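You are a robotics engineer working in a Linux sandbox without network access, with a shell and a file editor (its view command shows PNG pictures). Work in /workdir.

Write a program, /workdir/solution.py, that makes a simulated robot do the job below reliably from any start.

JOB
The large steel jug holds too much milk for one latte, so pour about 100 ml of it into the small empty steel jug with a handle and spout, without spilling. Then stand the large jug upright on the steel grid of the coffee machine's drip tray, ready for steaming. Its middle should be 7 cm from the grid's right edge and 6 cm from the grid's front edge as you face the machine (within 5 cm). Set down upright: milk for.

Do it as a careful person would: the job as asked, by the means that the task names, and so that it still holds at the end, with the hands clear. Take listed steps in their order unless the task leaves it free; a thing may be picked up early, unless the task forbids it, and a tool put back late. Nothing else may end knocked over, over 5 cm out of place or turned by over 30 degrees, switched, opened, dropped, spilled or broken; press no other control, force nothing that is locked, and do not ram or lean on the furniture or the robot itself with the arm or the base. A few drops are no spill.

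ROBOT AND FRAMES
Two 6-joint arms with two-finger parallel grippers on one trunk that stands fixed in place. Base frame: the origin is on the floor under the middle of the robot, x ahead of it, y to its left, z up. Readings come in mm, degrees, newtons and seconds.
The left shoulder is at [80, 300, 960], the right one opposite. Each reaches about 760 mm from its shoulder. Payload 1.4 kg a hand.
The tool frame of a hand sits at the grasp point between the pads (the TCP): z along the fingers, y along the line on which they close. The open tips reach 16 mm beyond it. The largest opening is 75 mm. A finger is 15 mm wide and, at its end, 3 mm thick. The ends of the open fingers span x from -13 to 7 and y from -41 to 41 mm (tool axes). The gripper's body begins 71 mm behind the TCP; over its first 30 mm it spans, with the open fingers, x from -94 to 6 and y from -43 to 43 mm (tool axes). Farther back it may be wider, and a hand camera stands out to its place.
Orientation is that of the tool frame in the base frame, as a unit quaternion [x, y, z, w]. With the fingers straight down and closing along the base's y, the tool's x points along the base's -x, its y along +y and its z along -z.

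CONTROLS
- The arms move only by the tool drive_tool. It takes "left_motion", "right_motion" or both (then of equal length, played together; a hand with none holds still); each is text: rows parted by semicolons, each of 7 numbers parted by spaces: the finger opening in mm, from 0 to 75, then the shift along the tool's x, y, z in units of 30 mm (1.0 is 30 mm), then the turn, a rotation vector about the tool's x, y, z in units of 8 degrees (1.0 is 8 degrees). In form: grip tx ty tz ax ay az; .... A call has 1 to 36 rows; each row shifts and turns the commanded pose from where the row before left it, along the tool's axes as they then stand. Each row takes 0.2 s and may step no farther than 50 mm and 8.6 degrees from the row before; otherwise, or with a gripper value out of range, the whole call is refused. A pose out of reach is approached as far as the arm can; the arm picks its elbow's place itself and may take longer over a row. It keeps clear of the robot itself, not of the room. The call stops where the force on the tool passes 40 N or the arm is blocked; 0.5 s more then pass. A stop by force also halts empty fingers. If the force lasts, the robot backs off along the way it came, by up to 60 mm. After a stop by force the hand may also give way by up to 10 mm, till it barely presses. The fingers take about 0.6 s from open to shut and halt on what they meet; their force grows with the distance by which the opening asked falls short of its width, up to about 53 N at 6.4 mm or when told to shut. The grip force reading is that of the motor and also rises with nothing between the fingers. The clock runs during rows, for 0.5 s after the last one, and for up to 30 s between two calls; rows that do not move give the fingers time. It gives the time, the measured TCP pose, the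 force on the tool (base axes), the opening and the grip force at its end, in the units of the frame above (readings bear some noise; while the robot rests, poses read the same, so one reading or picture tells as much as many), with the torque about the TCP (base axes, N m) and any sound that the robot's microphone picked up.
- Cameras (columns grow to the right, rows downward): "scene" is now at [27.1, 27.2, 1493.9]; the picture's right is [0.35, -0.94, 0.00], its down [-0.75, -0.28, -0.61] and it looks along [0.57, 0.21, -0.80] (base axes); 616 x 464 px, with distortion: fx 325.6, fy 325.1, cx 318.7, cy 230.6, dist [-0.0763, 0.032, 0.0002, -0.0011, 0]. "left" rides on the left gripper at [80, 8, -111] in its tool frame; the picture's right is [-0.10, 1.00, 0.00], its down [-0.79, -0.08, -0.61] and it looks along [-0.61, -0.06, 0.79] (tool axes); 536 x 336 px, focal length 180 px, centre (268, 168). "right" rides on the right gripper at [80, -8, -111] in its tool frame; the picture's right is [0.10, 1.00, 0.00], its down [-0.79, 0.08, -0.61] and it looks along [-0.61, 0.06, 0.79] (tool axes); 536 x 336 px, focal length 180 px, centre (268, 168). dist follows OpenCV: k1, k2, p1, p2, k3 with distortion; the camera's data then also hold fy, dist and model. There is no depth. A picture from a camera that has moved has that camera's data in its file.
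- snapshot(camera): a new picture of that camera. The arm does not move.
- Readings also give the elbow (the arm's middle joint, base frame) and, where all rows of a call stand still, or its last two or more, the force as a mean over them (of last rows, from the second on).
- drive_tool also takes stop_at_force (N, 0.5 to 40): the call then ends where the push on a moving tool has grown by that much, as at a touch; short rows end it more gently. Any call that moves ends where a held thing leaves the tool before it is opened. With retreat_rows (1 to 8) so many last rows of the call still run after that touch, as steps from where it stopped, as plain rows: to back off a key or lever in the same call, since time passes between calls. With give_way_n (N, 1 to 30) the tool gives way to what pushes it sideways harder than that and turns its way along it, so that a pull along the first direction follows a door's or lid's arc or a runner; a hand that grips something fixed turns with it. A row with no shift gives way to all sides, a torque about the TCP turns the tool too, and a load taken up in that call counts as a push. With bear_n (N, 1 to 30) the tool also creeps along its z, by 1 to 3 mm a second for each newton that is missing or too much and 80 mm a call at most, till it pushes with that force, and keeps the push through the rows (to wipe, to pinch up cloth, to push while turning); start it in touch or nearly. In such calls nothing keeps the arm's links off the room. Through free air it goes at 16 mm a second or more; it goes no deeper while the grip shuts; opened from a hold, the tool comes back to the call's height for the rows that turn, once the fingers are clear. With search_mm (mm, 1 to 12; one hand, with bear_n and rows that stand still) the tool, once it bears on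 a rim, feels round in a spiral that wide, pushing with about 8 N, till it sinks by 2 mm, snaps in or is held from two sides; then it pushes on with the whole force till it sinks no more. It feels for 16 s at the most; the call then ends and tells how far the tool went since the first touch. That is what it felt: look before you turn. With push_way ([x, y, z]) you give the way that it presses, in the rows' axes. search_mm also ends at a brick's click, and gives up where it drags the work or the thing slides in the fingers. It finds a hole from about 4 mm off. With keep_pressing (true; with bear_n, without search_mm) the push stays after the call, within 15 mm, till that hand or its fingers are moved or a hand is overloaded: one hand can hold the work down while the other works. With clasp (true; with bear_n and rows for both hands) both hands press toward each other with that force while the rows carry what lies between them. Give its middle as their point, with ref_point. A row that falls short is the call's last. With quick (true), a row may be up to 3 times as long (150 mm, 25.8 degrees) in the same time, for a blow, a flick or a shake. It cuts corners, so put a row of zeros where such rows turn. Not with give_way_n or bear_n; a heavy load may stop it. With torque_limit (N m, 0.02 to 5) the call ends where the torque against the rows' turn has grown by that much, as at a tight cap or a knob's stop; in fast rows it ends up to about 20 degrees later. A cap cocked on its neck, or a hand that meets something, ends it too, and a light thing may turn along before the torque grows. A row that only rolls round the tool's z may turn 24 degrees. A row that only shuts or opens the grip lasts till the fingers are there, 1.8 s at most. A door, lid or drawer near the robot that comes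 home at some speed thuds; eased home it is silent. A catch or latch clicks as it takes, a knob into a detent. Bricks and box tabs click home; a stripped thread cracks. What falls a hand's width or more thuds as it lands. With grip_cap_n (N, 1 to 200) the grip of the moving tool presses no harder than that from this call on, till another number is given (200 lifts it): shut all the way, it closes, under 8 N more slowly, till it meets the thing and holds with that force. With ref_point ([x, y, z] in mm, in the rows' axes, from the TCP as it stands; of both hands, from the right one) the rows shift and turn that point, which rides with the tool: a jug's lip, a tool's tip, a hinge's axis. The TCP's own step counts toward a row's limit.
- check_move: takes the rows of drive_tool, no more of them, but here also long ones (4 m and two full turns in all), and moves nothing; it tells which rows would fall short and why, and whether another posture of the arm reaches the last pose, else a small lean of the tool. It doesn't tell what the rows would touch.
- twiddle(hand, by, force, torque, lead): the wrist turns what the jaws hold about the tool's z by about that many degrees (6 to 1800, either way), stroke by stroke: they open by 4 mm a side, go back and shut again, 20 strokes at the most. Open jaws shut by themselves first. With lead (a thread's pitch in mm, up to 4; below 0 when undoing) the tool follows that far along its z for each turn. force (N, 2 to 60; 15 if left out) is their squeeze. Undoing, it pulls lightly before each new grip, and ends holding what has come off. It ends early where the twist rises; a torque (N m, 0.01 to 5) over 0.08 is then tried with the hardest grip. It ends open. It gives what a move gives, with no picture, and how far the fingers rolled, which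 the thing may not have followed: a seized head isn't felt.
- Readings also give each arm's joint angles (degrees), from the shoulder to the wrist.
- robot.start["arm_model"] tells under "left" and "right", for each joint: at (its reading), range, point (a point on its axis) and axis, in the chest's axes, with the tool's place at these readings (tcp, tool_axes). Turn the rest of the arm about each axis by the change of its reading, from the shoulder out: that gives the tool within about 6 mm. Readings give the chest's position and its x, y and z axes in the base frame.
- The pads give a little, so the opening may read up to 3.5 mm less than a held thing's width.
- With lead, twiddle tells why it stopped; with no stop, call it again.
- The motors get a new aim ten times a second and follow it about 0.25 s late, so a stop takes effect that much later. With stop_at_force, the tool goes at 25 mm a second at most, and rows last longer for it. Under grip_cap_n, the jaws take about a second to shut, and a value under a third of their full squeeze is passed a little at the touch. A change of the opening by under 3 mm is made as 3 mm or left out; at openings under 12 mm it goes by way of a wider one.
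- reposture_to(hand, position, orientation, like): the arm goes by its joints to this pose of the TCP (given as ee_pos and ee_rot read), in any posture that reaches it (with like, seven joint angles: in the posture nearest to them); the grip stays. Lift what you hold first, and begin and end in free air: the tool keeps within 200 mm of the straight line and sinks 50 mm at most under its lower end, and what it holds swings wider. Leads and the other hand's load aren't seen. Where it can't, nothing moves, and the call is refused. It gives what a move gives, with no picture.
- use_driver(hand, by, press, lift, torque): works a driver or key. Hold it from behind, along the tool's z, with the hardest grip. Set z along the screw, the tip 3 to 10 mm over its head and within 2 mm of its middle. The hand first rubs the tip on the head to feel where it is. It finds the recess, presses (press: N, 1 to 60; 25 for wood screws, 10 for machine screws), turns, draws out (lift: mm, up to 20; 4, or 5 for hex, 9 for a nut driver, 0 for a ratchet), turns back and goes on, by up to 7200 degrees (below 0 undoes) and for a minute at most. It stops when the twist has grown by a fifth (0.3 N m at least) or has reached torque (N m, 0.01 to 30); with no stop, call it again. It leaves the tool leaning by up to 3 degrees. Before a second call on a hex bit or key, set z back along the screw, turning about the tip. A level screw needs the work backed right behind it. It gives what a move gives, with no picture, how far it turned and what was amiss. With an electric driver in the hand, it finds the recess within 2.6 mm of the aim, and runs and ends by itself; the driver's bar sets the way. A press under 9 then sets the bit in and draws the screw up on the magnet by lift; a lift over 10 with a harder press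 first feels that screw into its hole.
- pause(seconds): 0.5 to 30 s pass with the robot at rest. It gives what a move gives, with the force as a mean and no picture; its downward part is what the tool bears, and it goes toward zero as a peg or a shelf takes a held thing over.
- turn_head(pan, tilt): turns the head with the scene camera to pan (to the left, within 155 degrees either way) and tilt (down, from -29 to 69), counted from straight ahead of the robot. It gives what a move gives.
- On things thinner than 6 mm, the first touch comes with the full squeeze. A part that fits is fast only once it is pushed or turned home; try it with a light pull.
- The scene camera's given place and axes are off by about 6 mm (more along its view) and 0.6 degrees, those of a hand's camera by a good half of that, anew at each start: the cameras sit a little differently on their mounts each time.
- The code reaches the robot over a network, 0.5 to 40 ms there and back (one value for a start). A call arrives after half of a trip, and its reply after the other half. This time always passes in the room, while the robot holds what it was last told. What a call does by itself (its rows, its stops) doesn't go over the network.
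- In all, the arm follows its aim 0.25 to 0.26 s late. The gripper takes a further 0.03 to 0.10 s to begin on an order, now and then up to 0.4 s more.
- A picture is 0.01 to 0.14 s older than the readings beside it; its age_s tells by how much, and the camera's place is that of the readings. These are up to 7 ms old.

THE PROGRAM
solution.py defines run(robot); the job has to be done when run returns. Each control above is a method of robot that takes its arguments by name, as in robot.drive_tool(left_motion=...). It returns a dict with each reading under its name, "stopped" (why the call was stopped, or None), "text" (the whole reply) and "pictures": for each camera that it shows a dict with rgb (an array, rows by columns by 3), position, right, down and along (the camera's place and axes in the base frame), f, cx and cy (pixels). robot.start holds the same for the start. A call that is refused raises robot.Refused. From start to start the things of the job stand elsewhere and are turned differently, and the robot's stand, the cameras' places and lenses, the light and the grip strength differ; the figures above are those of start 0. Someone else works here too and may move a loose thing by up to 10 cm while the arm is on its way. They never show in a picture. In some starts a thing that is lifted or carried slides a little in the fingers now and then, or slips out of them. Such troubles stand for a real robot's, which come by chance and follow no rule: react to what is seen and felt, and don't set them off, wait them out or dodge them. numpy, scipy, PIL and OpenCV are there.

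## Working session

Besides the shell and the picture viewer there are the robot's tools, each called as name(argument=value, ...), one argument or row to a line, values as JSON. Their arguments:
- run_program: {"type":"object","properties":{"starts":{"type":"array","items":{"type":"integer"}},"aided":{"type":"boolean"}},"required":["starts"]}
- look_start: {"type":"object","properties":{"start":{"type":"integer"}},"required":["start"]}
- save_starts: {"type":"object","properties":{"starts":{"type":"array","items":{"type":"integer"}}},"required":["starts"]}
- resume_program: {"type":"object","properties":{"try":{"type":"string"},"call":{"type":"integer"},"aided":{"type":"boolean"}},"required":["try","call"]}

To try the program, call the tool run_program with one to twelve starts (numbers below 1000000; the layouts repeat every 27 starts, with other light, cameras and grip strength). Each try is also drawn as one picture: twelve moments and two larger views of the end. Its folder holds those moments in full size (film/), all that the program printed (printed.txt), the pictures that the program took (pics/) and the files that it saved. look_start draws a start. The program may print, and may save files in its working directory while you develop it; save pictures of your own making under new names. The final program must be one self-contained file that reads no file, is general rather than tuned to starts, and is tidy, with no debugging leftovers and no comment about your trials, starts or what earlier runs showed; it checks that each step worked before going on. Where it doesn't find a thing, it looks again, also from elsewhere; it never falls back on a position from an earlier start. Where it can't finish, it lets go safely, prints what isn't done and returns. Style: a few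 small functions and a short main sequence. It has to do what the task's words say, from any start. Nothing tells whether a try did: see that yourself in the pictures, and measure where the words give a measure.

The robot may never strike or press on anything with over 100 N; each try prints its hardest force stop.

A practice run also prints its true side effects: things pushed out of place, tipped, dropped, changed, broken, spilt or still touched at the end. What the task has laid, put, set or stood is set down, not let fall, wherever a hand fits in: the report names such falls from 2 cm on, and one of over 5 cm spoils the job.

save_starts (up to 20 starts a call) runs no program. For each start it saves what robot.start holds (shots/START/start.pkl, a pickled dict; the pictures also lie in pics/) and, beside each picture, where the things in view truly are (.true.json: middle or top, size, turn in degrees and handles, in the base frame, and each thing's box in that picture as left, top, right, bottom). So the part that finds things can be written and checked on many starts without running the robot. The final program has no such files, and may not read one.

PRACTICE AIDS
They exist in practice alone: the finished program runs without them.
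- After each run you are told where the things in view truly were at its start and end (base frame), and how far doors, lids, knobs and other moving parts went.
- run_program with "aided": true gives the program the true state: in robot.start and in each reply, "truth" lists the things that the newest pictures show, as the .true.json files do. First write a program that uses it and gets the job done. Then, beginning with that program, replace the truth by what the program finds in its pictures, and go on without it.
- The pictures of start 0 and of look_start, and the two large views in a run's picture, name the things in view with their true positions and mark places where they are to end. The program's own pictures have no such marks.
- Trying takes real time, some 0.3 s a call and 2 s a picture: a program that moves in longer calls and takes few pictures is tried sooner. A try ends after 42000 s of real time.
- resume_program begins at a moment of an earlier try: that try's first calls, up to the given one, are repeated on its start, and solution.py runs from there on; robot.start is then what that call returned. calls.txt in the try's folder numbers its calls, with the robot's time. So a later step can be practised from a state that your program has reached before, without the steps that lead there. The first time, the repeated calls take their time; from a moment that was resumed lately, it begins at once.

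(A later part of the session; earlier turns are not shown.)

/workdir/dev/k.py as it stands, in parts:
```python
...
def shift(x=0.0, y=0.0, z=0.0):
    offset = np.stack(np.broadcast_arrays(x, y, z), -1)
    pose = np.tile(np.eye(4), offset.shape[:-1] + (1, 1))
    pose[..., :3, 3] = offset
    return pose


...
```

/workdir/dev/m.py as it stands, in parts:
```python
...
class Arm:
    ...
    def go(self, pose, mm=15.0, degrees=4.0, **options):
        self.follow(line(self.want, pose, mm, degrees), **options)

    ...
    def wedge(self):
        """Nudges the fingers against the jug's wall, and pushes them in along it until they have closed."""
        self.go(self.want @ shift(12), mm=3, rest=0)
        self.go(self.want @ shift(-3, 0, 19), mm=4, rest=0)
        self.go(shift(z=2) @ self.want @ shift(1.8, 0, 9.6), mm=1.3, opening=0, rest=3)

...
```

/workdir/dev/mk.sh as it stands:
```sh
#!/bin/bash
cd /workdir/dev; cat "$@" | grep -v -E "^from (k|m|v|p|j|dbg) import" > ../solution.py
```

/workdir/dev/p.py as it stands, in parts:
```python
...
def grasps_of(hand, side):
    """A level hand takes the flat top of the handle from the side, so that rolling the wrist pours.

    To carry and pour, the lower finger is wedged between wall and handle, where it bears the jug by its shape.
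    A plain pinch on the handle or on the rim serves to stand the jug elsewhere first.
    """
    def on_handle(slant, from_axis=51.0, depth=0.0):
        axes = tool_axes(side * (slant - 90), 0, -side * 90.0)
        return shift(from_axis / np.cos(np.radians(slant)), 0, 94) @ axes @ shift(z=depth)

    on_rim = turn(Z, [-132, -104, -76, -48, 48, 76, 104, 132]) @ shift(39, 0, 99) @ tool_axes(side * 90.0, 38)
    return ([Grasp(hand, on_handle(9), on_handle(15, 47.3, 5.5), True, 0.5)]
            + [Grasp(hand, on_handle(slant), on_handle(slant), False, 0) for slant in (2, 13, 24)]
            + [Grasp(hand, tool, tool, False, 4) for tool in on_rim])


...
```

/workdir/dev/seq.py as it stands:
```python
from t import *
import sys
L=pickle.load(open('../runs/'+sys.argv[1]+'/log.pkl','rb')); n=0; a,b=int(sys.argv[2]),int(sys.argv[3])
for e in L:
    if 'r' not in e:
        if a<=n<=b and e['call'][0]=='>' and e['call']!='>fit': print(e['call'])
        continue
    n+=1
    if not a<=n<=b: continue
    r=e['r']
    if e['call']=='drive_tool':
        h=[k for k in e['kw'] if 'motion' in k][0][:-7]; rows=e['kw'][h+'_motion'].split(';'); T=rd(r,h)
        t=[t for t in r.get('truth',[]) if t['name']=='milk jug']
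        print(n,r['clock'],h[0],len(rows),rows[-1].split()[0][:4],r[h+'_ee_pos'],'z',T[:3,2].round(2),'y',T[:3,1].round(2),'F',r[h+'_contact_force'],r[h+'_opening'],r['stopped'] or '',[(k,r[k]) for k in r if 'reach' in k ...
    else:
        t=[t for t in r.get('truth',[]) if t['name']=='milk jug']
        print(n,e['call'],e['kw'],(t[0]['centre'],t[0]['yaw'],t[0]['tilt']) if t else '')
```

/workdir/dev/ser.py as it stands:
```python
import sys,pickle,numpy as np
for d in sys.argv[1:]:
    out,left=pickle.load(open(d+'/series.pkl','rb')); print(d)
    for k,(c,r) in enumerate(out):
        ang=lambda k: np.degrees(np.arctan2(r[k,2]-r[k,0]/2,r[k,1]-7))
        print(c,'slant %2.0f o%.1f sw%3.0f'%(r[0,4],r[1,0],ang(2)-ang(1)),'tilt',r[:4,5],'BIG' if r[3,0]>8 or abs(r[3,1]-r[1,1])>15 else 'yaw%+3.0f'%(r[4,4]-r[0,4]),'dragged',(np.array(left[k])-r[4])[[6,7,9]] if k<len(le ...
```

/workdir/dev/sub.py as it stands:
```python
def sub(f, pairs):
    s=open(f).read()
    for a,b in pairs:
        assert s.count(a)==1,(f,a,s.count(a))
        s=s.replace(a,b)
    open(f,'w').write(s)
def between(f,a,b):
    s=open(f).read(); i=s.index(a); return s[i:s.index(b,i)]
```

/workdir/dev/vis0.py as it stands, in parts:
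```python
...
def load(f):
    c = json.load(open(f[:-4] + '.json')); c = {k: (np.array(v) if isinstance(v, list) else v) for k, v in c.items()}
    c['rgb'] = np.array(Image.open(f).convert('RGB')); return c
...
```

run_program(
  starts=[22,49,76],
  aided=true,
)

```text
start 22: the program ran to its end; ended at 303 s after 180 calls; force stops 0; side effects: none; picture: runs/077_start22/film.png
truly, at the start (base frame, mm): milk jug middle [571.0, 6.0, 955.0], turned 68.0 degrees; small milk jug middle [483.0, 317.0, 945.0], turned 11.0 degrees; brewing spot top [792.0, 122.0, 961.0], turned -90.0 degrees; top coffee cabinet drawer middle [555.0, 100.0, 771.0], slid to 0.0 (shut 0.0, open 475.0)
truly, at the end (base frame, mm): milk jug middle [585.0, -9.0, 955.0], turned 48.0 degrees; brewing spot top [792.0, 122.0, 961.0], turned -90.0 degrees
truly, parts that move: top coffee cabinet drawer slides from 0 (shut) to 475 (open) mm: 0 at the start, 0 to 0 on the way, 0 at the end; steam wand turns from 0 (shut) to 45 (open) degrees: -0 at the start, -0 to -0 on the way, -0 at the end; two-cup button slides from 0 (shut) to 2 (open) mm: -0 at the start, -0 to -0 on the way, -0 at the end; one-cup button slides from 0 (shut) to 2 (open) mm: -0 at the start, -0 to -0 on the way, -0 at the end; program button slides from 0 (shut) to 2 (open) mm: -0 at the start, -0 to -0 on the way, -0 at the end; dose dial turns from 0 (shut) to 60 (open) degrees: 60 at the start, 60 to 60 on the way, 60 at the end; grind button slides from 0 (shut) to 2 (open) mm: -0 at the start, -0 to -0 on the way, -0 at the end; steam dial turns from 0 (shut) to 60 (open) degrees: 0 at the start, 0 to 0 on the way, 0 at the end
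Setback("the fingers didn't close well on the jug")
8

start 49: the program ran to its end; ended at 355 s after 209 calls; force stops 0; side effects: spilled 9 ml or g; something was spilt; picture: runs/077_start49/film.png
truly, at the start (base frame, mm): milk jug middle [571.0, 6.0, 955.0], turned 68.0 degrees; small milk jug middle [483.0, 317.0, 945.0], turned 11.0 degrees; brewing spot top [792.0, 122.0, 961.0], turned -90.0 degrees; top coffee cabinet drawer middle [555.0, 100.0, 771.0], slid to 0.0 (shut 0.0, open 475.0)
truly, at the end (base frame, mm): milk jug middle [566.0, -4.0, 955.0], turned 42.0 degrees; brewing spot top [792.0, 122.0, 961.0], turned -90.0 degrees
truly, parts that move: top coffee cabinet drawer slides from 0 (shut) to 475 (open) mm: 0 at the start, 0 to 0 on the way, 0 at the end; steam wand turns from 0 (shut) to 45 (open) degrees: -0 at the start, -0 to -0 on the way, -0 at the end; two-cup button slides from 0 (shut) to 2 (open) mm: -0 at the start, -0 to -0 on the way, -0 at the end; one-cup button slides from 0 (shut) to 2 (open) mm: -0 at the start, -0 to -0 on the way, -0 at the end; program button slides from 0 (shut) to 2 (open) mm: -0 at the start, -0 to -0 on the way, -0 at the end; dose dial turns from 0 (shut) to 60 (open) degrees: 60 at the start, 60 to 60 on the way, 60 at the end; grind button slides from 0 (shut) to 2 (open) mm: -0 at the start, -0 to -0 on the way, -0 at the end; power button slides from 0 (shut) to 2 (open) mm: -0 at the start, -0 to -0 on the way, -0 at the end
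10

start 76: the program ran to its end; ended at 332 s after 200 calls; force stops 0; side effects: none; picture: runs/077_start76/film.png
truly, at the start (base frame, mm): milk jug middle [571.0, 6.0, 955.0], turned 68.0 degrees; small milk jug middle [483.0, 317.0, 945.0], turned 11.0 degrees; brewing spot top [792.0, 122.0, 961.0], turned -90.0 degrees; top coffee cabinet drawer middle [555.0, 100.0, 771.0], slid to 0.0 (shut 0.0, open 475.0)
truly, at the end (base frame, mm): milk jug middle [593.0, 12.0, 955.0], turned 53.0 degrees; brewing spot top [792.0, 122.0, 961.0], turned -90.0 degrees
truly, parts that move: top coffee cabinet drawer slides from 0 (shut) to 475 (open) mm: 0 at the start, 0 to 0 on the way, 0 at the end; steam wand turns from 0 (shut) to 45 (open) degrees: -0 at the start, -0 to -0 on the way, -0 at the end; two-cup button slides from 0 (shut) to 2 (open) mm: -0 at the start, -0 to -0 on the way, -0 at the end; one-cup button slides from 0 (shut) to 2 (open) mm: -0 at the start, -0 to -0 on the way, -0 at the end; program button slides from 0 (shut) to 2 (open) mm: -0 at the start, -0 to -0 on the way, -0 at the end; dose dial turns from 0 (shut) to 60 (open) degrees: 60 at the start, 60 to 60 on the way, 60 at the end; grind button slides from 0 (shut) to 2 (open) mm: -0 at the start, -0 to -0 on the way, -0 at the end; power button slides from 0 (shut) to 2 (open) mm: -0 at the start, -0 to -0 on the way, -0 at the end
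Setback("the fingers didn't close well on the jug")
9
```

```bash
cd /workdir/dev; python ser.py ../runs/077*
```

```text
../runs/077_start22
(1, 0, 15) slant 12 o2.8 sw  1 tilt [ 2. 10. 10. 10.] yaw -1 dragged [-1.  0.  0.]
(0, 0, 15) slant 10 o2.8 sw  1 tilt [3. 3. 3. 3.] yaw +1 dragged [-1.  0.  2.]
(1, 0, 15) slant 11 o2.8 sw -0 tilt [ 2. 10. 10. 10.] yaw +0 dragged [-1.  1.  1.]
(1, 0, 22) slant 11 o11.0 sw -1 tilt [ 3. 11. 10.  9.] yaw +0 dragged [-2.  1.  1.]
(0, 0, 15) slant 10 o2.8 sw  2 tilt [2. 2. 3. 2.] yaw +0 dragged [-2.  1.  1.]
(1, 0, 15) slant 11 o2.8 sw  3 tilt [ 2.  9. 10. 10.] yaw +1 dragged [-3.  2.  1.]
(0, 0, 15) slant 12 o2.8 sw  1 tilt [2. 2. 3. 2.] yaw +0 dragged [-3.  2.  1.]
(1, 0, 15) slant 11 o2.8 sw  1 tilt [ 2. 10. 10. 10.] yaw -0 dragged [-2.  1.  1.]
../runs/077_start49
(1, 0, 15) slant 16 o2.7 sw 35 tilt [ 2. 11. 42. 41.] BIG dragged [0. 0. 0.]
(0, 0, 15) slant 11 o2.7 sw -1 tilt [2. 1. 1. 1.] yaw +0 dragged [0. 0. 1.]
(1, 0, 15) slant 12 o2.7 sw -0 tilt [ 1. 11. 11. 11.] yaw -0 dragged [-1.  1.  0.]
(1, 0, 22) slant 14 o2.7 sw  2 tilt [ 1. 11. 12. 11.] yaw +1 dragged [-2.  1.  1.]
(0, 0, 15) slant 14 o2.7 sw 24 tilt [ 1.  0. 29. 25.] BIG dragged [0. 0. 0.]
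(1, 0, 15) slant 13 o2.7 sw  3 tilt [ 1. 10. 11. 10.] yaw +2 dragged [-1.  0.  1.]
(0, 0, 15) slant 15 o2.7 sw 25 tilt [ 2.  1. 29.  2.] yaw +3 dragged [-1.  1.  0.]
(1, 0, 15) slant 15 o2.7 sw 11 tilt [ 2. 10. 18. 10.] yaw +3 dragged [-2.  0.  1.]
(1, 0, 35) slant 15 o2.7 sw -0 tilt [ 1. 10. 11. 11.] yaw -1 dragged [-2.  1.  1.]
(0, -20, 15) slant 13 o2.7 sw  6 tilt [ 1. 20. 29. 20.] yaw +7 dragged 
../runs/077_start76
(1, 0, 15) slant 11 o2.8 sw -0 tilt [ 1. 11. 11. 11.] yaw -1 dragged [1. 0. 1.]
(0, 0, 15) slant 10 o2.8 sw 15 tilt [ 1.  1. 18.  1.] yaw -1 dragged [-1.  1.  1.]
(1, 0, 15) slant 16 o2.8 sw  0 tilt [ 2. 10. 11. 11.] yaw -1 dragged [-1.  0.  2.]
(1, 0, 22) slant 10 o2.8 sw  2 tilt [ 2.  9. 10.  9.] yaw +1 dragged [0. 0. 1.]
(0, 0, 15) slant 12 o2.8 sw  1 tilt [2. 2. 3. 2.] yaw -1 dragged [-2.  0.  1.]
(1, 0, 15) slant 12 o2.8 sw -0 tilt [3. 9. 9. 9.] yaw +1 dragged [-1.  1.  1.]
(0, 0, 15) slant 11 o2.8 sw  4 tilt [1. 2. 4. 2.] yaw -0 dragged [-1.  0.  1.]
(1, 0, 15) slant 10 o2.8 sw  6 tilt [ 1.  9. 13.  9.] yaw +6 dragged [-3.  1.  3.]
(1, 0, 35) slant 11 o2.8 sw  1 tilt [ 3. 10. 10.  9.] yaw -0 dragged [-4.  1.  3.]
```

```bash
cd /workdir/dev; python - <<'E'
import pickle,numpy as np
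np.set_printoptions(suppress=True,precision=1,linewidth=200)
out,left=pickle.load(open('../runs/077_start22/series.pkl','rb')); print(out[3][1])
out,left=pickle.load(open('../runs/077_start49/series.pkl','rb'))
for c,r in out: print(c,r[0,:6], (r[0,3]+r[0,1]*np.tan(np.radians(r[0,4]))).round(1), r[2,5])
E
./mk.sh k.py v.py p.py m.py j.py spy.py; python -m py_compile ../solution.py; grep -c "class Spy" ../solution.py
```

```text
[[  2.8  46.9  44.3 -22.1  10.7   3.  588.   -9.  960.   47. ]
 [ 11.   45.9  44.6 -21.3   9.9  11.  598.  -14.  988.   48. ]
 [ 22.3  47.   50.4 -22.5  10.8  10.  597.  -15.  982.   47. ]
 [  2.8  47.6  40.2 -23.2  10.9   9.  595.  -14.  991.   47. ]
 [  2.8  48.9  39.6 -23.5  11.    0.  578.   -3.  955.   48. ]]
(1, 0, 15) [  2.7  45.1  44.2 -26.1  16.    2. ] -13.1 42.0
(0, 0, 15) [  2.7  47.4  45.1 -22.8  10.9   2. ] -13.6 1.0
(1, 0, 15) [  2.7  50.1  44.5 -23.2  11.9   1. ] -12.6 11.0
(1, 0, 22) [  2.7  47.5  44.5 -23.8  13.6   1. ] -12.3 12.0
(0, 0, 15) [  2.7  47.3  44.4 -23.3  14.    1. ] -11.5 29.0
(1, 0, 15) [  2.7  47.4  44.8 -23.8  13.2   1. ] -12.7 11.0
(0, 0, 15) [  2.7  48.   44.4 -23.8  15.5   2. ] -10.5 29.0
(1, 0, 15) [  2.7  48.2  44.7 -22.6  14.7   2. ] -10.0 18.0
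(1, 0, 35) [  2.7  48.3  43.4 -24.5  14.9   1. ] -11.6 11.0
(0, -20, 15) [  2.7  47.2  43.  -23.6  12.6   1. ] -13.1 29.0
1
```

```bash
cd /workdir/dev; python - <<'E'
from sub import *
sub('m.py',[("self.go(shift(z=2) @ self.want @ shift(1.8, 0, 9.6), mm=1.3, opening=0, rest=3)","self.go(self.want @ shift(1.8, 0, 9.6), mm=1.3, opening=0, rest=4)")])
sub('p.py',[("on_handle(15, 47.3, 5.5)","on_handle(13, 47.3, 5.5)")])
E
./mk.sh k.py v.py p.py m.py j.py spy.py; python -m py_compile ../solution.py; grep -c "class Spy" ../solution.py
```

```text
1
```

run_program(
  starts=[108,109,110,111,116,121],
)

```text
start 108: the program ran to its end; ended at 284 s after 120 calls; force stops 0; side effects: none; picture: runs/078_start108/film.png
truly, at the start (base frame, mm): milk jug middle [411.0, -17.0, 955.0], turned -180.0 degrees; small milk jug middle [571.0, 259.0, 945.0], turned 8.0 degrees; brewing spot top [792.0, 122.0, 961.0], turned -90.0 degrees; top coffee cabinet drawer middle [555.0, 100.0, 771.0], slid to 0.0 (shut 0.0, open 475.0)
truly, at the end (base frame, mm): milk jug middle [777.0, 132.0, 1016.0], turned 111.0 degrees; small milk jug middle [571.0, 259.0, 945.0], turned 8.0 degrees
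truly, parts that move: top coffee cabinet drawer slides from 0 (shut) to 475 (open) mm: 0 at the start, 0 to 0 on the way, 0 at the end; steam wand turns from 0 (shut) to 45 (open) degrees: -0 at the start, -0 to -0 on the way, -0 at the end; two-cup button slides from 0 (shut) to 2 (open) mm: -0 at the start, -0 to -0 on the way, -0 at the end; one-cup button slides from 0 (shut) to 2 (open) mm: -0 at the start, -0 to -0 on the way, -0 at the end; program button slides from 0 (shut) to 2 (open) mm: -0 at the start, -0 to -0 on the way, -0 at the end; dose dial turns from 0 (shut) to 60 (open) degrees: 60 at the start, 60 to 60 on the way, 60 at the end; grind button slides from 0 (shut) to 2 (open) mm: -0 at the start, -0 to -0 on the way, -0 at the end; power button slides from 0 (shut) to 2 (open) mm: -0 at the start, -0 to -0 on the way, -0 at the end
Poured so far: 55 ml
Poured so far: 95 ml
Done: about 95 ml are poured, and the large jug stands on the grid.
no peek

start 109: the program ran to its end; ended at 285 s after 126 calls; force stops 0; side effects: none; picture: runs/078_start109/film.png
truly, at the start (base frame, mm): milk jug middle [395.0, -182.0, 955.0], turned 144.0 degrees; small milk jug middle [552.0, -58.0, 945.0], turned 18.0 degrees; brewing spot top [792.0, -178.0, 961.0], turned -90.0 degrees; kitchen scale tare button middle [634.0, 515.0, 919.0], slid to -0.0 (shut 0.0, open 2.0); portafilter middle [691.0, 350.0, 930.0], turned -90.0 degrees
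truly, at the end (base frame, mm): milk jug middle [762.0, -173.0, 1016.0], turned -124.0 degrees; small milk jug middle [552.0, -58.0, 945.0], turned 18.0 degrees
truly, parts that move: kitchen scale tare button slides from 0 (shut) to 2 (open) mm: -0 at the start, -0 to -0 on the way, -0 at the end; top coffee cabinet drawer slides from 0 (shut) to 475 (open) mm: 0 at the start, 0 to 0 on the way, 0 at the end; steam wand turns from 0 (shut) to 45 (open) degrees: -0 at the start, -0 to -0 on the way, -0 at the end; two-cup button slides from 0 (shut) to 2 (open) mm: -0 at the start, -0 to -0 on the way, -0 at the end; one-cup button slides from 0 (shut) to 2 (open) mm: -0 at the start, -0 to -0 on the way, -0 at the end; program button slides from 0 (shut) to 2 (open) mm: -0 at the start, -0 to -0 on the way, -0 at the end; dose dial turns from 0 (shut) to 60 (open) degrees: 60 at the start, 60 to 60 on the way, 60 at the end; grind button slides from 0 (shut) to 2 (open) mm: -0 at the start, -0 to -0 on the way, -0 at the end
Looking again: the fingers didn't close well on the jug
Poured so far: 91 ml
Done: about 91 ml are poured, and the large jug stands on the grid.
no peek

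start 110: the program ran to its end; ended at 281 s after 124 calls; force stops 0; side effects: none; picture: runs/078_start110/film.png
truly, at the start (base frame, mm): milk jug middle [553.0, 3.0, 955.0], turned -148.0 degrees; small milk jug middle [399.0, 222.0, 945.0], turned -98.0 degrees; brewing spot top [792.0, 122.0, 961.0], turned -90.0 degrees; top coffee cabinet drawer middle [555.0, 100.0, 771.0], slid to 0.0 (shut 0.0, open 475.0)
truly, at the end (base frame, mm): milk jug middle [773.0, 147.0, 1016.0], turned 104.0 degrees; small milk jug middle [399.0, 222.0, 945.0], turned -98.0 degrees; dose dial middle [743.0, 181.0, 1176.0], turned to 60.0 degrees (shut 0.0, open 60.0); grind button middle [746.0, 224.0, 1168.0], slid to -0.0 (shut 0.0, open 2.0); program button middle [749.0, 136.0, 1180.0], slid to -0.0 (shut 0.0, open 2.0); power button middle [752.0, 224.0, 1192.0], slid to -0.0 (shut 0.0, open 2.0); one-cup button middle [749.0, 105.0, 1180.0], slid to -0.0 (shut 0.0, open 2.0); two-cup button middle [749.0, 74.0, 1180.0], slid to -0.0 (shut 0.0, open 2.0); steam wand middle [757.0, 53.0, 1097.0], turned to -0.0 degrees (shut 0.0, open 45.0); drip tray middle [774.0, 181.0, 935.0], turned -90.0 degrees; drip grid middle [790.0, 181.0, 959.0], turned -90.0 degrees; dosing cup middle [807.0, 251.0, 1001.0], turned -90.0 degrees; top coffee cabinet drawer middle [555.0, 100.0, 771.0], slid to 0.0 (shut 0.0, open 475.0); tumbler middle [735.0, 410.0, 946.0], turned -90.0 degrees; steam dial middle [818.0, 24.0, 1185.0], turned to 0.0 degrees (shut 0.0, open 60.0); espresso cup middle [835.0, 75.0, 1263.0], turned -150.0 degrees
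truly, parts that move: top coffee cabinet drawer slides from 0 (shut) to 475 (open) mm: 0 at the start, 0 to 0 on the way, 0 at the end; steam wand turns from 0 (shut) to 45 (open) degrees: -0 at the start, -0 to -0 on the way, -0 at the end; two-cup button slides from 0 (shut) to 2 (open) mm: -0 at the start, -0 to -0 on the way, -0 at the end; one-cup button slides from 0 (shut) to 2 (open) mm: -0 at the start, -0 to -0 on the way, -0 at the end; program button slides from 0 (shut) to 2 (open) mm: -0 at the start, -0 to -0 on the way, -0 at the end; steam dial turns from 0 (shut) to 60 (open) degrees: 0 at the start, 0 to 0 on the way, 0 at the end; dose dial turns from 0 (shut) to 60 (open) degrees: 60 at the start, 60 to 60 on the way, 60 at the end; grind button slides from 0 (shut) to 2 (open) mm: -0 at the start, -0 to -0 on the way, -0 at the end
Poured so far: 79 ml
Poured so far: 105 ml
Done: about 105 ml are poured, and the large jug stands on the grid.
PEEK 0.25 120 0.181

start 111: the program ran to its end; ended at 304 s after 134 calls; force stops 0; side effects: none; picture: runs/078_start111/film.png
truly, at the start (base frame, mm): milk jug middle [576.0, -39.0, 955.0], turned 131.0 degrees; small milk jug middle [416.0, 138.0, 945.0], turned -48.0 degrees; brewing spot top [792.0, 122.0, 961.0], turned -90.0 degrees; top coffee cabinet drawer middle [555.0, 100.0, 771.0], slid to 0.0 (shut 0.0, open 475.0)
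truly, at the end (base frame, mm): milk jug middle [782.0, 139.0, 1016.0], turned 85.0 degrees; small milk jug middle [416.0, 138.0, 945.0], turned -48.0 degrees; steam wand middle [757.0, 54.0, 1097.0], turned to -0.0 degrees (shut 0.0, open 45.0); one-cup button middle [749.0, 105.0, 1180.0], slid to -0.0 (shut 0.0, open 2.0); program button middle [749.0, 136.0, 1180.0], slid to -0.0 (shut 0.0, open 2.0); two-cup button middle [749.0, 74.0, 1180.0], slid to -0.0 (shut 0.0, open 2.0); dose dial middle [743.0, 181.0, 1176.0], turned to 60.0 degrees (shut 0.0, open 60.0); grind button middle [746.0, 224.0, 1168.0], slid to -0.0 (shut 0.0, open 2.0); drip tray middle [774.0, 181.0, 935.0], turned -90.0 degrees; top coffee cabinet drawer middle [555.0, 100.0, 771.0], slid to 0.0 (shut 0.0, open 475.0); drip grid middle [790.0, 181.0, 959.0], turned -90.0 degrees; steam dial middle [818.0, 24.0, 1185.0], turned to 0.0 degrees (shut 0.0, open 60.0); dosing cup middle [807.0, 251.0, 1001.0], turned -90.0 degrees; espresso cup middle [835.0, 75.0, 1263.0], turned -150.0 degrees; tumbler middle [735.0, 410.0, 946.0], turned -90.0 degrees; espresso machine middle [871.0, 181.0, 1080.0], turned -90.0 degrees
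truly, parts that move: top coffee cabinet drawer slides from 0 (shut) to 475 (open) mm: 0 at the start, 0 to 0 on the way, 0 at the end; steam wand turns from 0 (shut) to 45 (open) degrees: -0 at the start, -0 to -0 on the way, -0 at the end; two-cup button slides from 0 (shut) to 2 (open) mm: -0 at the start, -0 to -0 on the way, -0 at the end; one-cup button slides from 0 (shut) to 2 (open) mm: -0 at the start, -0 to -0 on the way, -0 at the end; program button slides from 0 (shut) to 2 (open) mm: -0 at the start, -0 to -0 on the way, -0 at the end; steam dial turns from 0 (shut) to 60 (open) degrees: 0 at the start, 0 to 0 on the way, 0 at the end; dose dial turns from 0 (shut) to 60 (open) degrees: 60 at the start, 60 to 60 on the way, 60 at the end; grind button slides from 0 (shut) to 2 (open) mm: -0 at the start, -0 to -0 on the way, -0 at the end
Poured so far: 49 ml
Poured so far: 98 ml
Done: about 98 ml are poured, and the large jug stands on the grid.
PEEK 0.23 82 0.166

start 116: the program ran to its end; ended at 273 s after 118 calls; force stops 0; side effects: none; picture: runs/078_start116/film.png
truly, at the start (base frame, mm): milk jug middle [494.0, -53.0, 955.0], turned -124.0 degrees; small milk jug middle [545.0, 187.0, 945.0], turned 112.0 degrees; brewing spot top [792.0, 72.0, 961.0], turned -90.0 degrees; top coffee cabinet drawer middle [555.0, 50.0, 771.0], slid to 0.0 (shut 0.0, open 475.0); tumbler middle [735.0, 360.0, 946.0], turned -90.0 degrees
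truly, at the end (base frame, mm): milk jug middle [774.0, 98.0, 1016.0], turned 99.0 degrees; small milk jug middle [545.0, 187.0, 945.0], turned 112.0 degrees; brewing spot top [792.0, 72.0, 961.0], turned -90.0 degrees
truly, parts that move: top coffee cabinet drawer slides from 0 (shut) to 475 (open) mm: 0 at the start, 0 to 0 on the way, 0 at the end; steam wand turns from 0 (shut) to 45 (open) degrees: -0 at the start, -0 to -0 on the way, -0 at the end; two-cup button slides from 0 (shut) to 2 (open) mm: -0 at the start, -0 to -0 on the way, -0 at the end; one-cup button slides from 0 (shut) to 2 (open) mm: -0 at the start, -0 to -0 on the way, -0 at the end; program button slides from 0 (shut) to 2 (open) mm: -0 at the start, -0 to -0 on the way, -0 at the end; dose dial turns from 0 (shut) to 60 (open) degrees: 60 at the start, 60 to 60 on the way, 60 at the end; grind button slides from 0 (shut) to 2 (open) mm: -0 at the start, -0 to -0 on the way, -0 at the end; power button slides from 0 (shut) to 2 (open) mm: -0 at the start, -0 to -0 on the way, -0 at the end
Poured so far: 48 ml
Poured so far: 113 ml
Done: about 113 ml are poured, and the large jug stands on the grid.
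no peek

start 121: the program ran to its end; ended at 623 s after 272 calls; force stops 5, the hardest at 50 N; side effects: none; picture: runs/078_start121/film.png
truly, at the start (base frame, mm): milk jug middle [504.0, -342.0, 955.0], turned 22.0 degrees; small milk jug middle [623.0, 1.0, 945.0], turned -112.0 degrees; brewing spot top [792.0, -178.0, 961.0], turned -90.0 degrees; kitchen scale tare button middle [634.0, 515.0, 919.0], slid to -0.0 (shut 0.0, open 2.0); portafilter middle [691.0, 350.0, 930.0], turned -90.0 degrees
truly, at the end (base frame, mm): milk jug middle [480.0, 119.0, 955.0], turned 175.0 degrees; small milk jug middle [628.0, 0.0, 945.0], turned -104.0 degrees; brewing spot top [795.0, -179.0, 961.0], turned -90.0 degrees
truly, parts that move: kitchen scale tare button slides from 0 (shut) to 2 (open) mm: -0 at the start, -0 to -0 on the way, -0 at the end; steam wand turns from 0 (shut) to 45 (open) degrees: -0 at the start, -0 to -0 on the way, -0 at the end; two-cup button slides from 0 (shut) to 2 (open) mm: -0 at the start, -0 to -0 on the way, -0 at the end; one-cup button slides from 0 (shut) to 2 (open) mm: -0 at the start, -0 to -0 on the way, -0 at the end; program button slides from 0 (shut) to 2 (open) mm: -0 at the start, -0 to -0 on the way, -0 at the end; dose dial turns from 0 (shut) to 60 (open) degrees: 60 at the start, 60 to 60 on the way, 60 at the end; top coffee cabinet drawer slides from 0 (shut) to 475 (open) mm: 0 at the start, 0 to 0 on the way, 0 at the end; grind button slides from 0 (shut) to 2 (open) mm: -0 at the start, -0 to -0 on the way, -0 at the end
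Poured so far: 53 ml
Poured so far: 91 ml
Looking again: the jug has turned too far in the fingers
Looking again: the jug has moved
Looking again: the fingers didn't close well on the jug
Looking again: the right arm stopped: stopped in row 13 (right hand): the force on the tool passed its limit at 43 N (the readings are from after the stop); the commanded pose is now the measured one
Looking again: the right arm stopped: stopped in row 3 (right hand): the force on the tool passed its limit at 48 N (the readings are from after the stop); the commanded pose is now the measured one
Looking again: the right arm stopped: stopped in row 14 (right hand): the force on the tool passed its limit at 40 N (the readings are from after the stop); the commanded pose is now the measured one
Looking again: the right arm stopped: stopped in row 14 (right hand): the force on the tool passed its limit at 45 N (the readings are from after the stop); the commanded pose is now the measured one
Looking again: the right arm stopped: stopped in row 3 (right hand): the force on the tool passed its limit at 50 N (the readings are from after the stop); the commanded pose is now the measured one
Not done: the large jug isn't seen standing on the grid.
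```

```bash
cd /workdir/dev; python lg.py 078_start121 | cut -c1-200 | tail -75
```

```text
shut 312.9 2.4 
>set_down
open 331.0 10.3 
open 333.5 42.0 
open 335.2 42.0 
178_s survey ['[624.  15. 945.] -105 0.0 m 0.36', '[485. -78. 955.] 67 0.0 m 0.42'] 
plan 3.6 24 False
180_r jug_ m 0.41 d [ 6. -7. 14.] [16.  5.  4.] [490. -79. 979.] 71 15.1 
180_r jug_ m 0.39 d [-7. -6. 17.] [ 1. -0.  2.] [482. -78. 962.] 68 3.1 
180_r jug_ m 0.42 d [ 37.  -1. -17.] [15.  4. -6.] [524. -74. 968.] 62 14.4 
   bias right [0.  0.5 0.4 1.9 0.5 0.9] [520. -79. 958.] 61 15.2 
183_r jug_ m 0.33 d [-0.  0. -8.] [ 0.  5. -0.] [524. -74. 956.] 63 16.0 
183_r jug_ m 0.33 d [ 1. -0. -4.] [ 1.  5. -0.] [525. -74. 955.] 63 16.9 
183_r jug_ m 0.32 d [ -2.  -0. -11.] [ 1.  3. -1.] [522. -74. 959.] 62 16.1 
   bias right [ 0.   0.8  0.6 -0.   6.8  1.7] [514. -93. 960.] 57 13.7 
189_s survey ['[620.  15. 945.] -109 0.0 m 0.36', '[487. -80. 955.] 62 0.0 m 0.41'] 
plan 5.8 24 False
191_r jug_ m 0.34 d [ 47. -13.   3.] [10.  6. -8.] [547. -72. 968.] 61 11.2 
191_r jug_ m 0.43 d [ 58. -16.  15.] [16.  1.  4.] [555. -72. 961.] 73 16.1 
191_r jug_ m 0.41 d [ 30. -19. -15.] [17.  2.  0.] [528. -76. 971.] 69 16.5 
   bias right [ 0.   0.8  0.6 -0.6  6.7  1.3] [ 539. -100.  951.] 67 16.4 
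193_r jug_ m 0.35 d [2. 4. 4.] [-2. -1.  2.] [549. -74. 953.] 74 17.6 
193_r jug_ m 0.33 d [1. 3. 9.] [-1. -0.  1.] [548. -74. 952.] 73 18.3 
193_r jug_ m 0.34 d [-1.  3. -0.] [-1. -0.  0.] [546. -74. 953.] 73 18.2 
   bias right [ 0.   1.2  0.7 -1.7 10.   1.1] [ 538. -105.  960.] 66 12.8 
open 401.4 0.0 
shut 402.5 0.0 
open 403.4 10.0 
open 406.0 42.4 
open 407.7 42.4 
210_s survey ['[631.  14. 945.] -97 0.0 m 0.34', '[499. -86. 955.] 24 0.0 m 0.41'] 
plan 6.2 2 [ 487. -322.  955.] 48 0.0
212_l jug_ m 0.38 d [-6. -9.  0.] [ 1.  0. -2.] [499. -94. 963.] 22 2.6 
212_l jug_ m 0.38 d [-6. -9. 21.] [ 1.  0. -2.] [499. -94. 963.] 22 2.5 
212_l jug_ m 0.38 d [ -7.  -9. -20.] [ 1.  0. -3.] [498. -93. 963.] 22 2.5 
   bias left [ 0.   0.6  0.3  0.3 -0.   2. ] [493. -95. 956.] 22 1.1 
214_l jug_ m 0.32 d [-4.  5. -1.] [ 1. -0. -0.] [491. -90. 961.] 21 3.1 
214_l jug_ m 0.32 d [-4.  5.  4.] [ 1. -0. -0.] [491. -90. 961.] 21 3.1 
214_l jug_ m 0.32 d [-5.  5. -6.] [ 1. -0. -0.] [491. -90. 961.] 21 3.1 
   bias left [ 0.   0.7  0.4  0.1 -0.1  2.1] [488. -90. 955.] 21 1.6 
shut 440.8 2.7 
>set_down
open 456.0 9.4 
open 458.6 41.5 
open 460.3 41.5 
233_s survey ['[631.  14. 945.] -98 0.0 m 0.34', '[ 491. -323.  955.] 48 0.0 m 0.44'] 
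plan 2.7 24 False
236_r jug_ m 0.37 d [-27. -28.  -2.] [-1. -3. -8.] [ 493. -324.  962.] 50 2.4 
236_r jug_ m 0.37 d [-27. -28.  18.] [-1. -3. -8.] [ 493. -324.  962.] 50 2.4 
236_r jug_ m 0.28 d [ 29. -20.  23.] [ 6. -2. -1.] [ 547. -314. 1007.] 57 6.6 
   bias right [ 0.   1.2  0.7 -1.5  9.9  0.9] [ 461. -347.  953.] 40 2.7 
238_r jug_ m 0.31 d [-3. -4.  3.] [-1.  1.  1.] [ 494. -327.  965.] 52 2.2 
238_r jug_ m 0.31 d [-4. -3.  7.] [-0.  1.  1.] [ 493. -327.  965.] 51 2.0 
238_r jug_ m 0.31 d [-3. -4. -2.] [-1.  1.  1.] [ 494. -327.  965.] 52 2.2 
   bias right [ 0.   1.1  0.7 -1.3  9.9  0.8] [ 457. -350.  955.] 42 1.9 
open 498.8 2.9 
shut 502.1 2.9 
>stand_on_grid
253_s bare m 0.39 d [-45.   2.   0.] [-0. -0.  1.] [ 586. -151. 1092.] 135 0.2 
STOP 522.5 stopped in row 13 (right hand): the force on the tool passed its limit at 43 N (the readings are from after the stop); the commanded pose is now the measured one [] [705.7, -124.1, 1106.5] 
STOP 523.5 stopped in row 3 (right hand): the force on the tool passed its limit at 48 N (the readings are from after the stop); the commanded pose is now the measured one [] [711.6, -123.4, 1107.3] [
264_s survey ['[631.  14. 945.] -96 0.0 m 0.34'] 
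>stand_on_grid
269_s bare m 0.43 d [-10.   5.  -1.] [ 0.  0. -7.] [ 629. -141. 1086.] 115 0.6 
STOP 550.6 stopped in row 14 (right hand): the force on the tool passed its limit at 40 N (the readings are from after the stop); the commanded pose is now the measured one [] [724.9, -140.0, 1089.4] 
280_s survey ['[631.  14. 945.] -96 0.0 m 0.34'] 
>stand_on_grid
285_s bare m 0.35 d [-1. -8.  0.] [-0. -0.  0.] [ 632. -160. 1087.] 122 1.1 
STOP 580.0 stopped in row 14 (right hand): the force on the tool passed its limit at 45 N (the readings are from after the stop); the commanded pose is now the measured one [] [725.6, -126.4, 1102.5] 
STOP 580.9 stopped in row 3 (right hand): the force on the tool passed its limit at 50 N (the readings are from after the stop); the commanded pose is now the measured one [] [731.9, -127.0, 1099.0] [
>stand_aside
>set_down
open 609.3 9.6 
open 611.9 41.5 
open 613.6 41.5 
```

View /workdir/runs/078_start121/film.png

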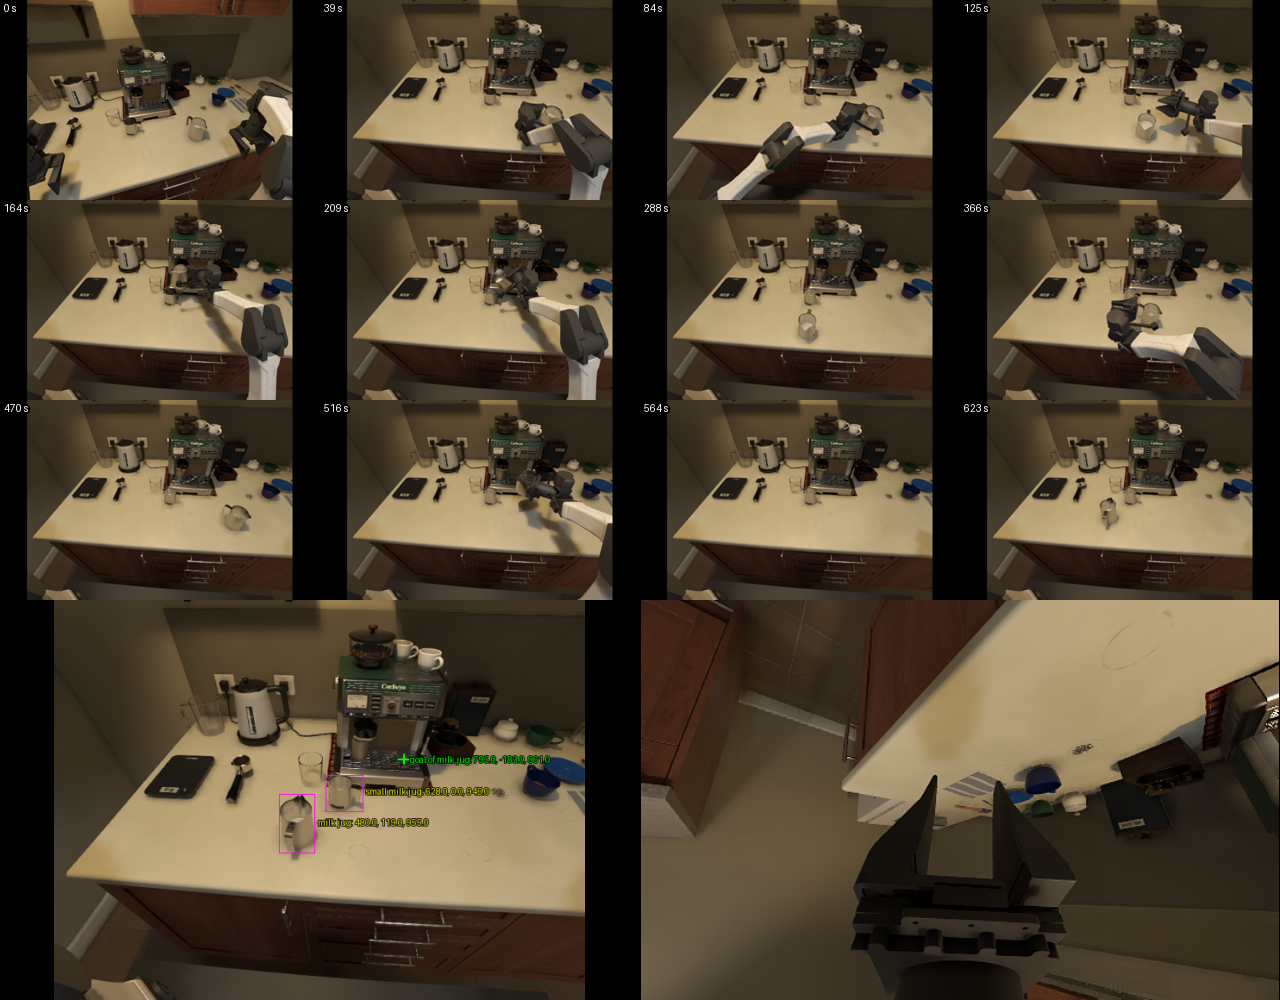

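```bash
cd /workdir/dev; cat ov.py; python lg.py 078_start121 | cut -c1-200 | grep -v "^open" | head -75 | awk '!s[$1]++ || $1!~/_[lr]$/' | tail -42; python seq.py 078_start121 178 200 | cut -c1-170
```

```text
from lg import *
# overlay fits: ov.py RUN picnumbers
run=sys.argv[1]; want=sys.argv[2:]; ims=[]
for e,f,m,tr in events('../runs/'+run):
    if e['call']=='<fit' and os.path.basename(f)[:3] in want and e['shape']!='machine_outline':
        pic=load(f); v=View(pic); P=e['pts']
        if 'scene' in f: ims+= [draw(pic,[P[:1]],400,130,project(pic,mid(e['pose'])[None])[0]),draw(pic,[P],400,130,project(pic,mid(e['pose'])[None])[0])]
        else: ims+=[np.array(Image.fromarray(draw(pic,[P],1.5,536,(268,268)))[:504] if 0 else draw(pic,[P],1.5,536,(268,268))[:504])]
montage(ims,4 if 'scene' in f and ims[0].shape[1]<500 else 2,1)
shut 80.8 2.9 
>set_down
062_s survey ['[624.  14. 945.] -105 0.0 m 0.41', '[424. -66. 955.] -12 0.0 m 0.44'] 
plan 8.9 36 False
066_r jug_ m 0.44 d [-13. -11.   7.] [-0. -2.  0.] [418. -77. 969.] -11 5.2 
   bias right [0.  0.3 0.3 3.1 0.  0.7] [409. -77. 962.] -11 0.9 
068_r jug_ m 0.36 d [-2. -4. -2.] [-1. -0.  0.] [411. -82. 965.] -11 5.5 
   bias right [0.  0.4 0.3 3.2 0.1 0.8] [407. -81. 960.] -11 1.5 
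shut 142.8 2.9 
085_s bare m 0.49 d [-3. -1. -2.] [0. 0. 1.] [ 269.    3. 1149.] -11 0.7 
085_s MILK 247 0.173
092_s smal m 0.40 d [0. 1. 0.] [ 0.  0. -3.] [623.  15. 945.] -109 0.0 
092_s bare m 0.42 d [ 2.  5. -0.] [ 0. -0. -2.] [ 663.  -33. 1072.] -62 0.4 
094_s smal m 0.42 d [0. 1. 0.] [ 0.  0. -4.] [623.  15. 945.] -109 0.0 
094_s bare m 0.39 d [ 7. -5. -1.] [0. 0. 4.] [ 676.  -57. 1056.] -55 41.7 
tip [ 41.8  56.7 192.3] reached 56.5
107_s bare m 0.51 d [-11.   3.  -2.] [-0.  0. -1.] [ 262.    8. 1147.] -0 0.5 
107_s MILK 195 0.168
112_s smal m 0.38 d [0. 2. 0.] [ 0.  0. -4.] [623.  16. 945.] -109 0.0 
112_s bare m 0.39 d [ 7.  0. -0.] [-0.  0.  2.] [ 668.  -37. 1070.] -58 0.8 
115_s smal m 0.39 d [-1.  1.  0.] [ 0.  0. -4.] [622.  15. 945.] -109 0.0 
115_s bare m 0.45 d [-1. -2. -0.] [0. 0. 3.] [ 670.  -56. 1056.] -56 46.6 
tip [ 46.5  61.  147.3] reached 60.9
125_s bare m 0.50 d [-11.  -2.  -2.] [ 0.  0. -0.] [ 263.    4. 1149.] -0 0.4 
125_s MILK 156 0.175
>stand_on_grid
130_s bare m 0.36 d [ 9.  0. -0.] [-0. -0.  3.] [ 633. -160. 1090.] -91 0.6 
135_s survey ['[623.  15. 945.] -105 0.0 m 0.37'] 
>stand_aside
>set_down
153_s survey ['[623.  14. 945.] -105 0.0 m 0.36', '[418.  26. 955.] -7 0.0 m 0.43'] 
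plan 7.3 3 [483. -83. 955.] 72 0.0
156_l jug_ m 0.40 d [ -2. -11.  -2.] [ 1. -1.  0.] [421.  15. 957.] -6 3.6 
   bias left [ 0.   0.5  0.3  0.5 -0.   1.8] [414.  15. 954.] -6 0.8 
159_l jug_ m 0.30 d [-8.  5.  1.] [ 1. -1. -1.] [409.  20. 958.] -7 4.3 
   bias left [ 0.   0.5  0.3  0.6 -0.   2. ] [406.  20. 955.] -7 1.0 
shut 312.9 2.4 
>set_down
178_s survey ['[624.  15. 945.] -105 0.0 m 0.36', '[485. -78. 955.] 67 0.0 m 0.42'] 
plan 3.6 24 False
180_r jug_ m 0.41 d [ 6. -7. 14.] [16.  5.  4.] [490. -79. 979.] 71 15.1 
   bias right [0.  0.5 0.4 1.9 0.5 0.9] [520. -79. 958.] 61 15.2 
178 turn_head {'pan': 5, 'tilt': 45} 
179 pause {'seconds': 0.5} 
180 snapshot {'camera': 'scene'} 
>find_jugs
>plan_grasp
>pick_up
181 430.6 l 36 42.0 [484.1, -28.3, 1084.6] z [ 0.6 -0.8  0. ] y [ 0.  0. -1.] F [2.1, 0.5, 1.6] 42.0   
182 snapshot {'camera': 'left'} 
>calibrate
183 433.4 l 8 42.0 [499.7, -24.9, 1001.4] z [ 0.6 -0.8 -0. ] y [ 0.  0. -1.] F [-3.2, 1.2, 1.9] 42.0   
184 snapshot {'camera': 'left'} 
>calibrate
185 435.7 l 6 42.0 [507.9, -52.2, 1002.0] z [ 0.6 -0.8 -0. ] y [ 0.  0. -1.] F [-3.8, 1.5, 0.2] 42.0   
186 436.6 l 2 42.0 [510.9, -51.5, 1001.9] z [ 0.6 -0.8 -0. ] y [ 0.  0. -1.] F [-4.1, 0.9, 1.3] 42.0   
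187 438.9 l 9 42.0 [526.5, -76.8, 1001.8] z [ 0.6 -0.8 -0. ] y [ 0.  0. -1.] F [-3.9, 2.9, 1.8] 42.0   
188 440.8 l 5 0.00 [527.9, -78.1, 1005.0] z [ 0.6 -0.8  0. ] y [ 0.1  0.  -1. ] F [-1.5, 1.6, 0.8] 2.7   
189 444.0 l 13 0.00 [527.6, -78.5, 1012.8] z [ 0.6 -0.8 -0. ] y [ 0.  0. -1.] F [0.8, -0.5, -5.9] 2.7   
190 448.1 l 18 0.00 [502.7, -299.1, 1026.5] z [ 0.9 -0.5  0. ] y [ 0.  0. -1.] F [-6.7, 10.6, -3.4] 2.7   
>set_down
191 450.0 l 6 0.00 [502.1, -299.0, 1013.9] z [ 0.9 -0.5  0. ] y [ 0.  0. -1.] F [-5.3, 7.1, -1.1] 2.7   
192 453.1 l 13 0.00 [502.2, -299.3, 1010.0] z [ 0.9 -0.5  0. ] y [ 0.  0. -1.] F [-1.0, 4.4, 2.4] 2.7   
193 454.3 l 3 0.00 [501.1, -298.5, 1010.8] z [ 0.9 -0.5  0. ] y [ 0. -0. -1.] F [3.5, -7.0, 0.0] 2.7   
194 456.0 l 1 10.0 [502.3, -298.0, 1010.6] z [ 0.9 -0.5  0. ] y [ 0. -0. -1.] F [0.4, -0.8, -0.9] 9.4   
195 458.6 l 10 42.0 [487.9, -290.2, 1001.1] z [ 0.9 -0.5 -0. ] y [ 0.  0. -1.] F [5.1, -6.7, -1.4] 41.5   
196 460.3 l 6 42.0 [442.7, -265.0, 1001.5] z [ 0.9 -0.5 -0. ] y [ 0.  0. -1.] F [3.8, -5.7, -1.5] 41.5   
197 462.7 l 9 42.0 [442.8, -263.3, 1081.2] z [ 0.9 -0.5 -0. ] y [ 0.  0. -1.] F [-3.3, 6.0, -3.4] 41.5   
198 470.2 l 35 42.0 [221.6, 536.2, 1137.0] z [ 0.3  0.5 -0.8] y [-0.8  0.6  0. ] F [2.0, 1.0, 1.9] 41.5   
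199 turn_head {'pan': 5, 'tilt': 45} 
200 pause {'seconds': 0.5} 
```

```bash
cd /workdir/dev; python seq.py 078_start121 156 177 | cut -c1-150; python - <<'E'
import pickle
L=[e for e in pickle.load(open('../runs/078_start121/log.pkl','rb')) if 'r' in e]
for n in range(156,176):
    r=L[n-1]['r']
    if L[n-1]['call']=='drive_tool': print(n,r['right_joint angles'])
E
python ov.py 078_start121 180 183; python - <<'E'
from PIL import Image
im=Image.open('/tmp/a.png'); w,h=im.size; W=Image.new('RGB',(w,h//3)); W.paste(im.crop((0,h//3,w,2*h//3)),(0,0)); W.save('/tmp/a.png')
E
```

```text
156 snapshot {'camera': 'right'} 
>calibrate
157 366.0 r 9 42.0 [445.6, -20.7, 1086.6] z [ 1.  -0.1  0. ] y [-0. -0. -1.] F [3.6, 2.9, -0.5] 41.5   
158 373.8 r 36 42.0 [236.0, -522.6, 1137.3] z [ 0.4 -0.4 -0.8] y [0.8 0.7 0.1] F [1.0, 0.6, -2.6] 41.5   
159 turn_head {'pan': 5, 'tilt': 45} 
160 pause {'seconds': 0.5} 
161 snapshot {'camera': 'scene'} 
>find_jugs
>plan_grasp
>pick_up
162 387.2 r 35 42.0 [448.4, -22.4, 1090.2] z [ 1.  -0.2  0. ] y [ 0. -0. -1.] F [-0.1, 0.0, 2.6] 41.5   
163 snapshot {'camera': 'right'} 
>calibrate
164 390.2 r 9 42.0 [511.0, -29.3, 1006.1] z [ 0.9 -0.1 -0.3] y [-0.3  0.1 -0.9] F [-3.0, -4.2, -0.7] 41.5   
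165 snapshot {'camera': 'right'} 
>calibrate
166 392.8 r 7 42.0 [539.4, -37.9, 1007.0] z [ 1.  -0.1 -0.3] y [-0.3  0.1 -1. ] F [-2.2, -1.3, 1.2] 41.5   
167 393.7 r 2 42.0 [542.8, -39.1, 1007.3] z [ 1.  -0.1 -0.3] y [-0.3  0.1 -1. ] F [-3.9, -2.6, -1.9] 41.5   
168 395.6 r 7 42.0 [566.4, -42.2, 1003.3] z [ 1.  -0.1 -0.3] y [-0.2  0.1 -1. ] F [-4.4, -3.4, 0.2] 41.5   
169 396.9 r 4 42.0 [564.6, -49.9, 998.3] z [ 1.  -0.1 -0.3] y [-0.3  0.1 -1. ] F [5.5, 4.8, -0.2] 41.5   
170 398.5 r 5 42.0 [582.8, -55.5, 1000.6] z [ 1.  -0.1 -0.2] y [-0.2  0.1 -1. ] F [-5.2, -4.1, 0.9] 41.5   
171 401.4 r 12 0.00 [590.5, -58.4, 998.0] z [ 1.  -0.1 -0.3] y [-0.2  0.1 -1. ] F [-5.0, -2.2, 0.1] 0.0   
172 402.5 r 3 0.00 [589.4, -56.6, 998.0] z [ 1.  -0.1 -0.3] y [-0.2  0.1 -1. ] F [2.8, 1.7, -0.3] 0.0   
173 403.4 r 1 10.0 [589.3, -57.7, 1000.9] z [ 1.  -0.1 -0.2] y [-0.2  0.1 -1. ] F [2.0, 1.5, 0.5] 10.0   
174 406.0 r 10 42.0 [573.8, -49.8, 993.5] z [ 1.  -0.1 -0.3] y [-0.3  0.1 -1. ] F [3.3, 2.6, -1.7] 42.4   
175 407.7 r 6 42.0 [523.8, -37.7, 1006.4] z [ 1.  -0.1 -0.3] y [-0.3  0.1 -1. ] F [3.7, 4.1, -1.0] 42.4   
176 410.0 r 9 42.0 [523.4, -39.4, 1086.2] z [ 1.  -0.1 -0.3] y [-0.3  0.1 -1. ] F [0.1, -0.9, -3.0] 42.4   
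177 416.8 r 31 42.0 [240.6, -510.4, 1139.9] z [ 0.5 -0.4 -0.8] y [0.7 0.7 0.1] F [1.6, -0.7, 0.2] 42.4   
157 [56.7, 21.6, 0.0, 110.6, -42.4, 154.5, -91.3]
158 [-55.5, -11.6, 0.0, 82.1, 73.4, 82.9, -2.1]
162 [56.5, 23.6, 0.0, 106.8, -41.0, 158.3, -90.5]
164 [47.9, 29.7, 0.0, 94.3, -2.6, 140.9, -61.1]
166 [44.4, 30.9, 0.0, 96.2, -13.0, 136.4, -67.6]
167 [44.2, 31.7, 0.0, 95.7, -14.5, 137.3, -68.4]
168 [42.0, 35.2, 0.0, 91.5, -15.0, 135.3, -69.7]
169 [41.3, 33.9, 0.0, 94.8, -17.2, 133.8, -70.3]
170 [39.4, 36.1, 0.0, 91.5, -17.7, 132.8, -71.2]
171 [38.6, 37.2, 0.0, 90.4, -17.6, 132.0, -72.4]
172 [38.8, 37.1, 0.0, 90.3, -17.4, 132.0, -71.9]
173 [38.8, 37.0, 0.0, 90.2, -17.5, 132.4, -71.9]
174 [40.6, 36.0, 0.0, 92.0, -15.7, 133.6, -70.4]
175 [46.0, 29.1, 0.0, 98.8, -12.7, 138.3, -66.7]
```

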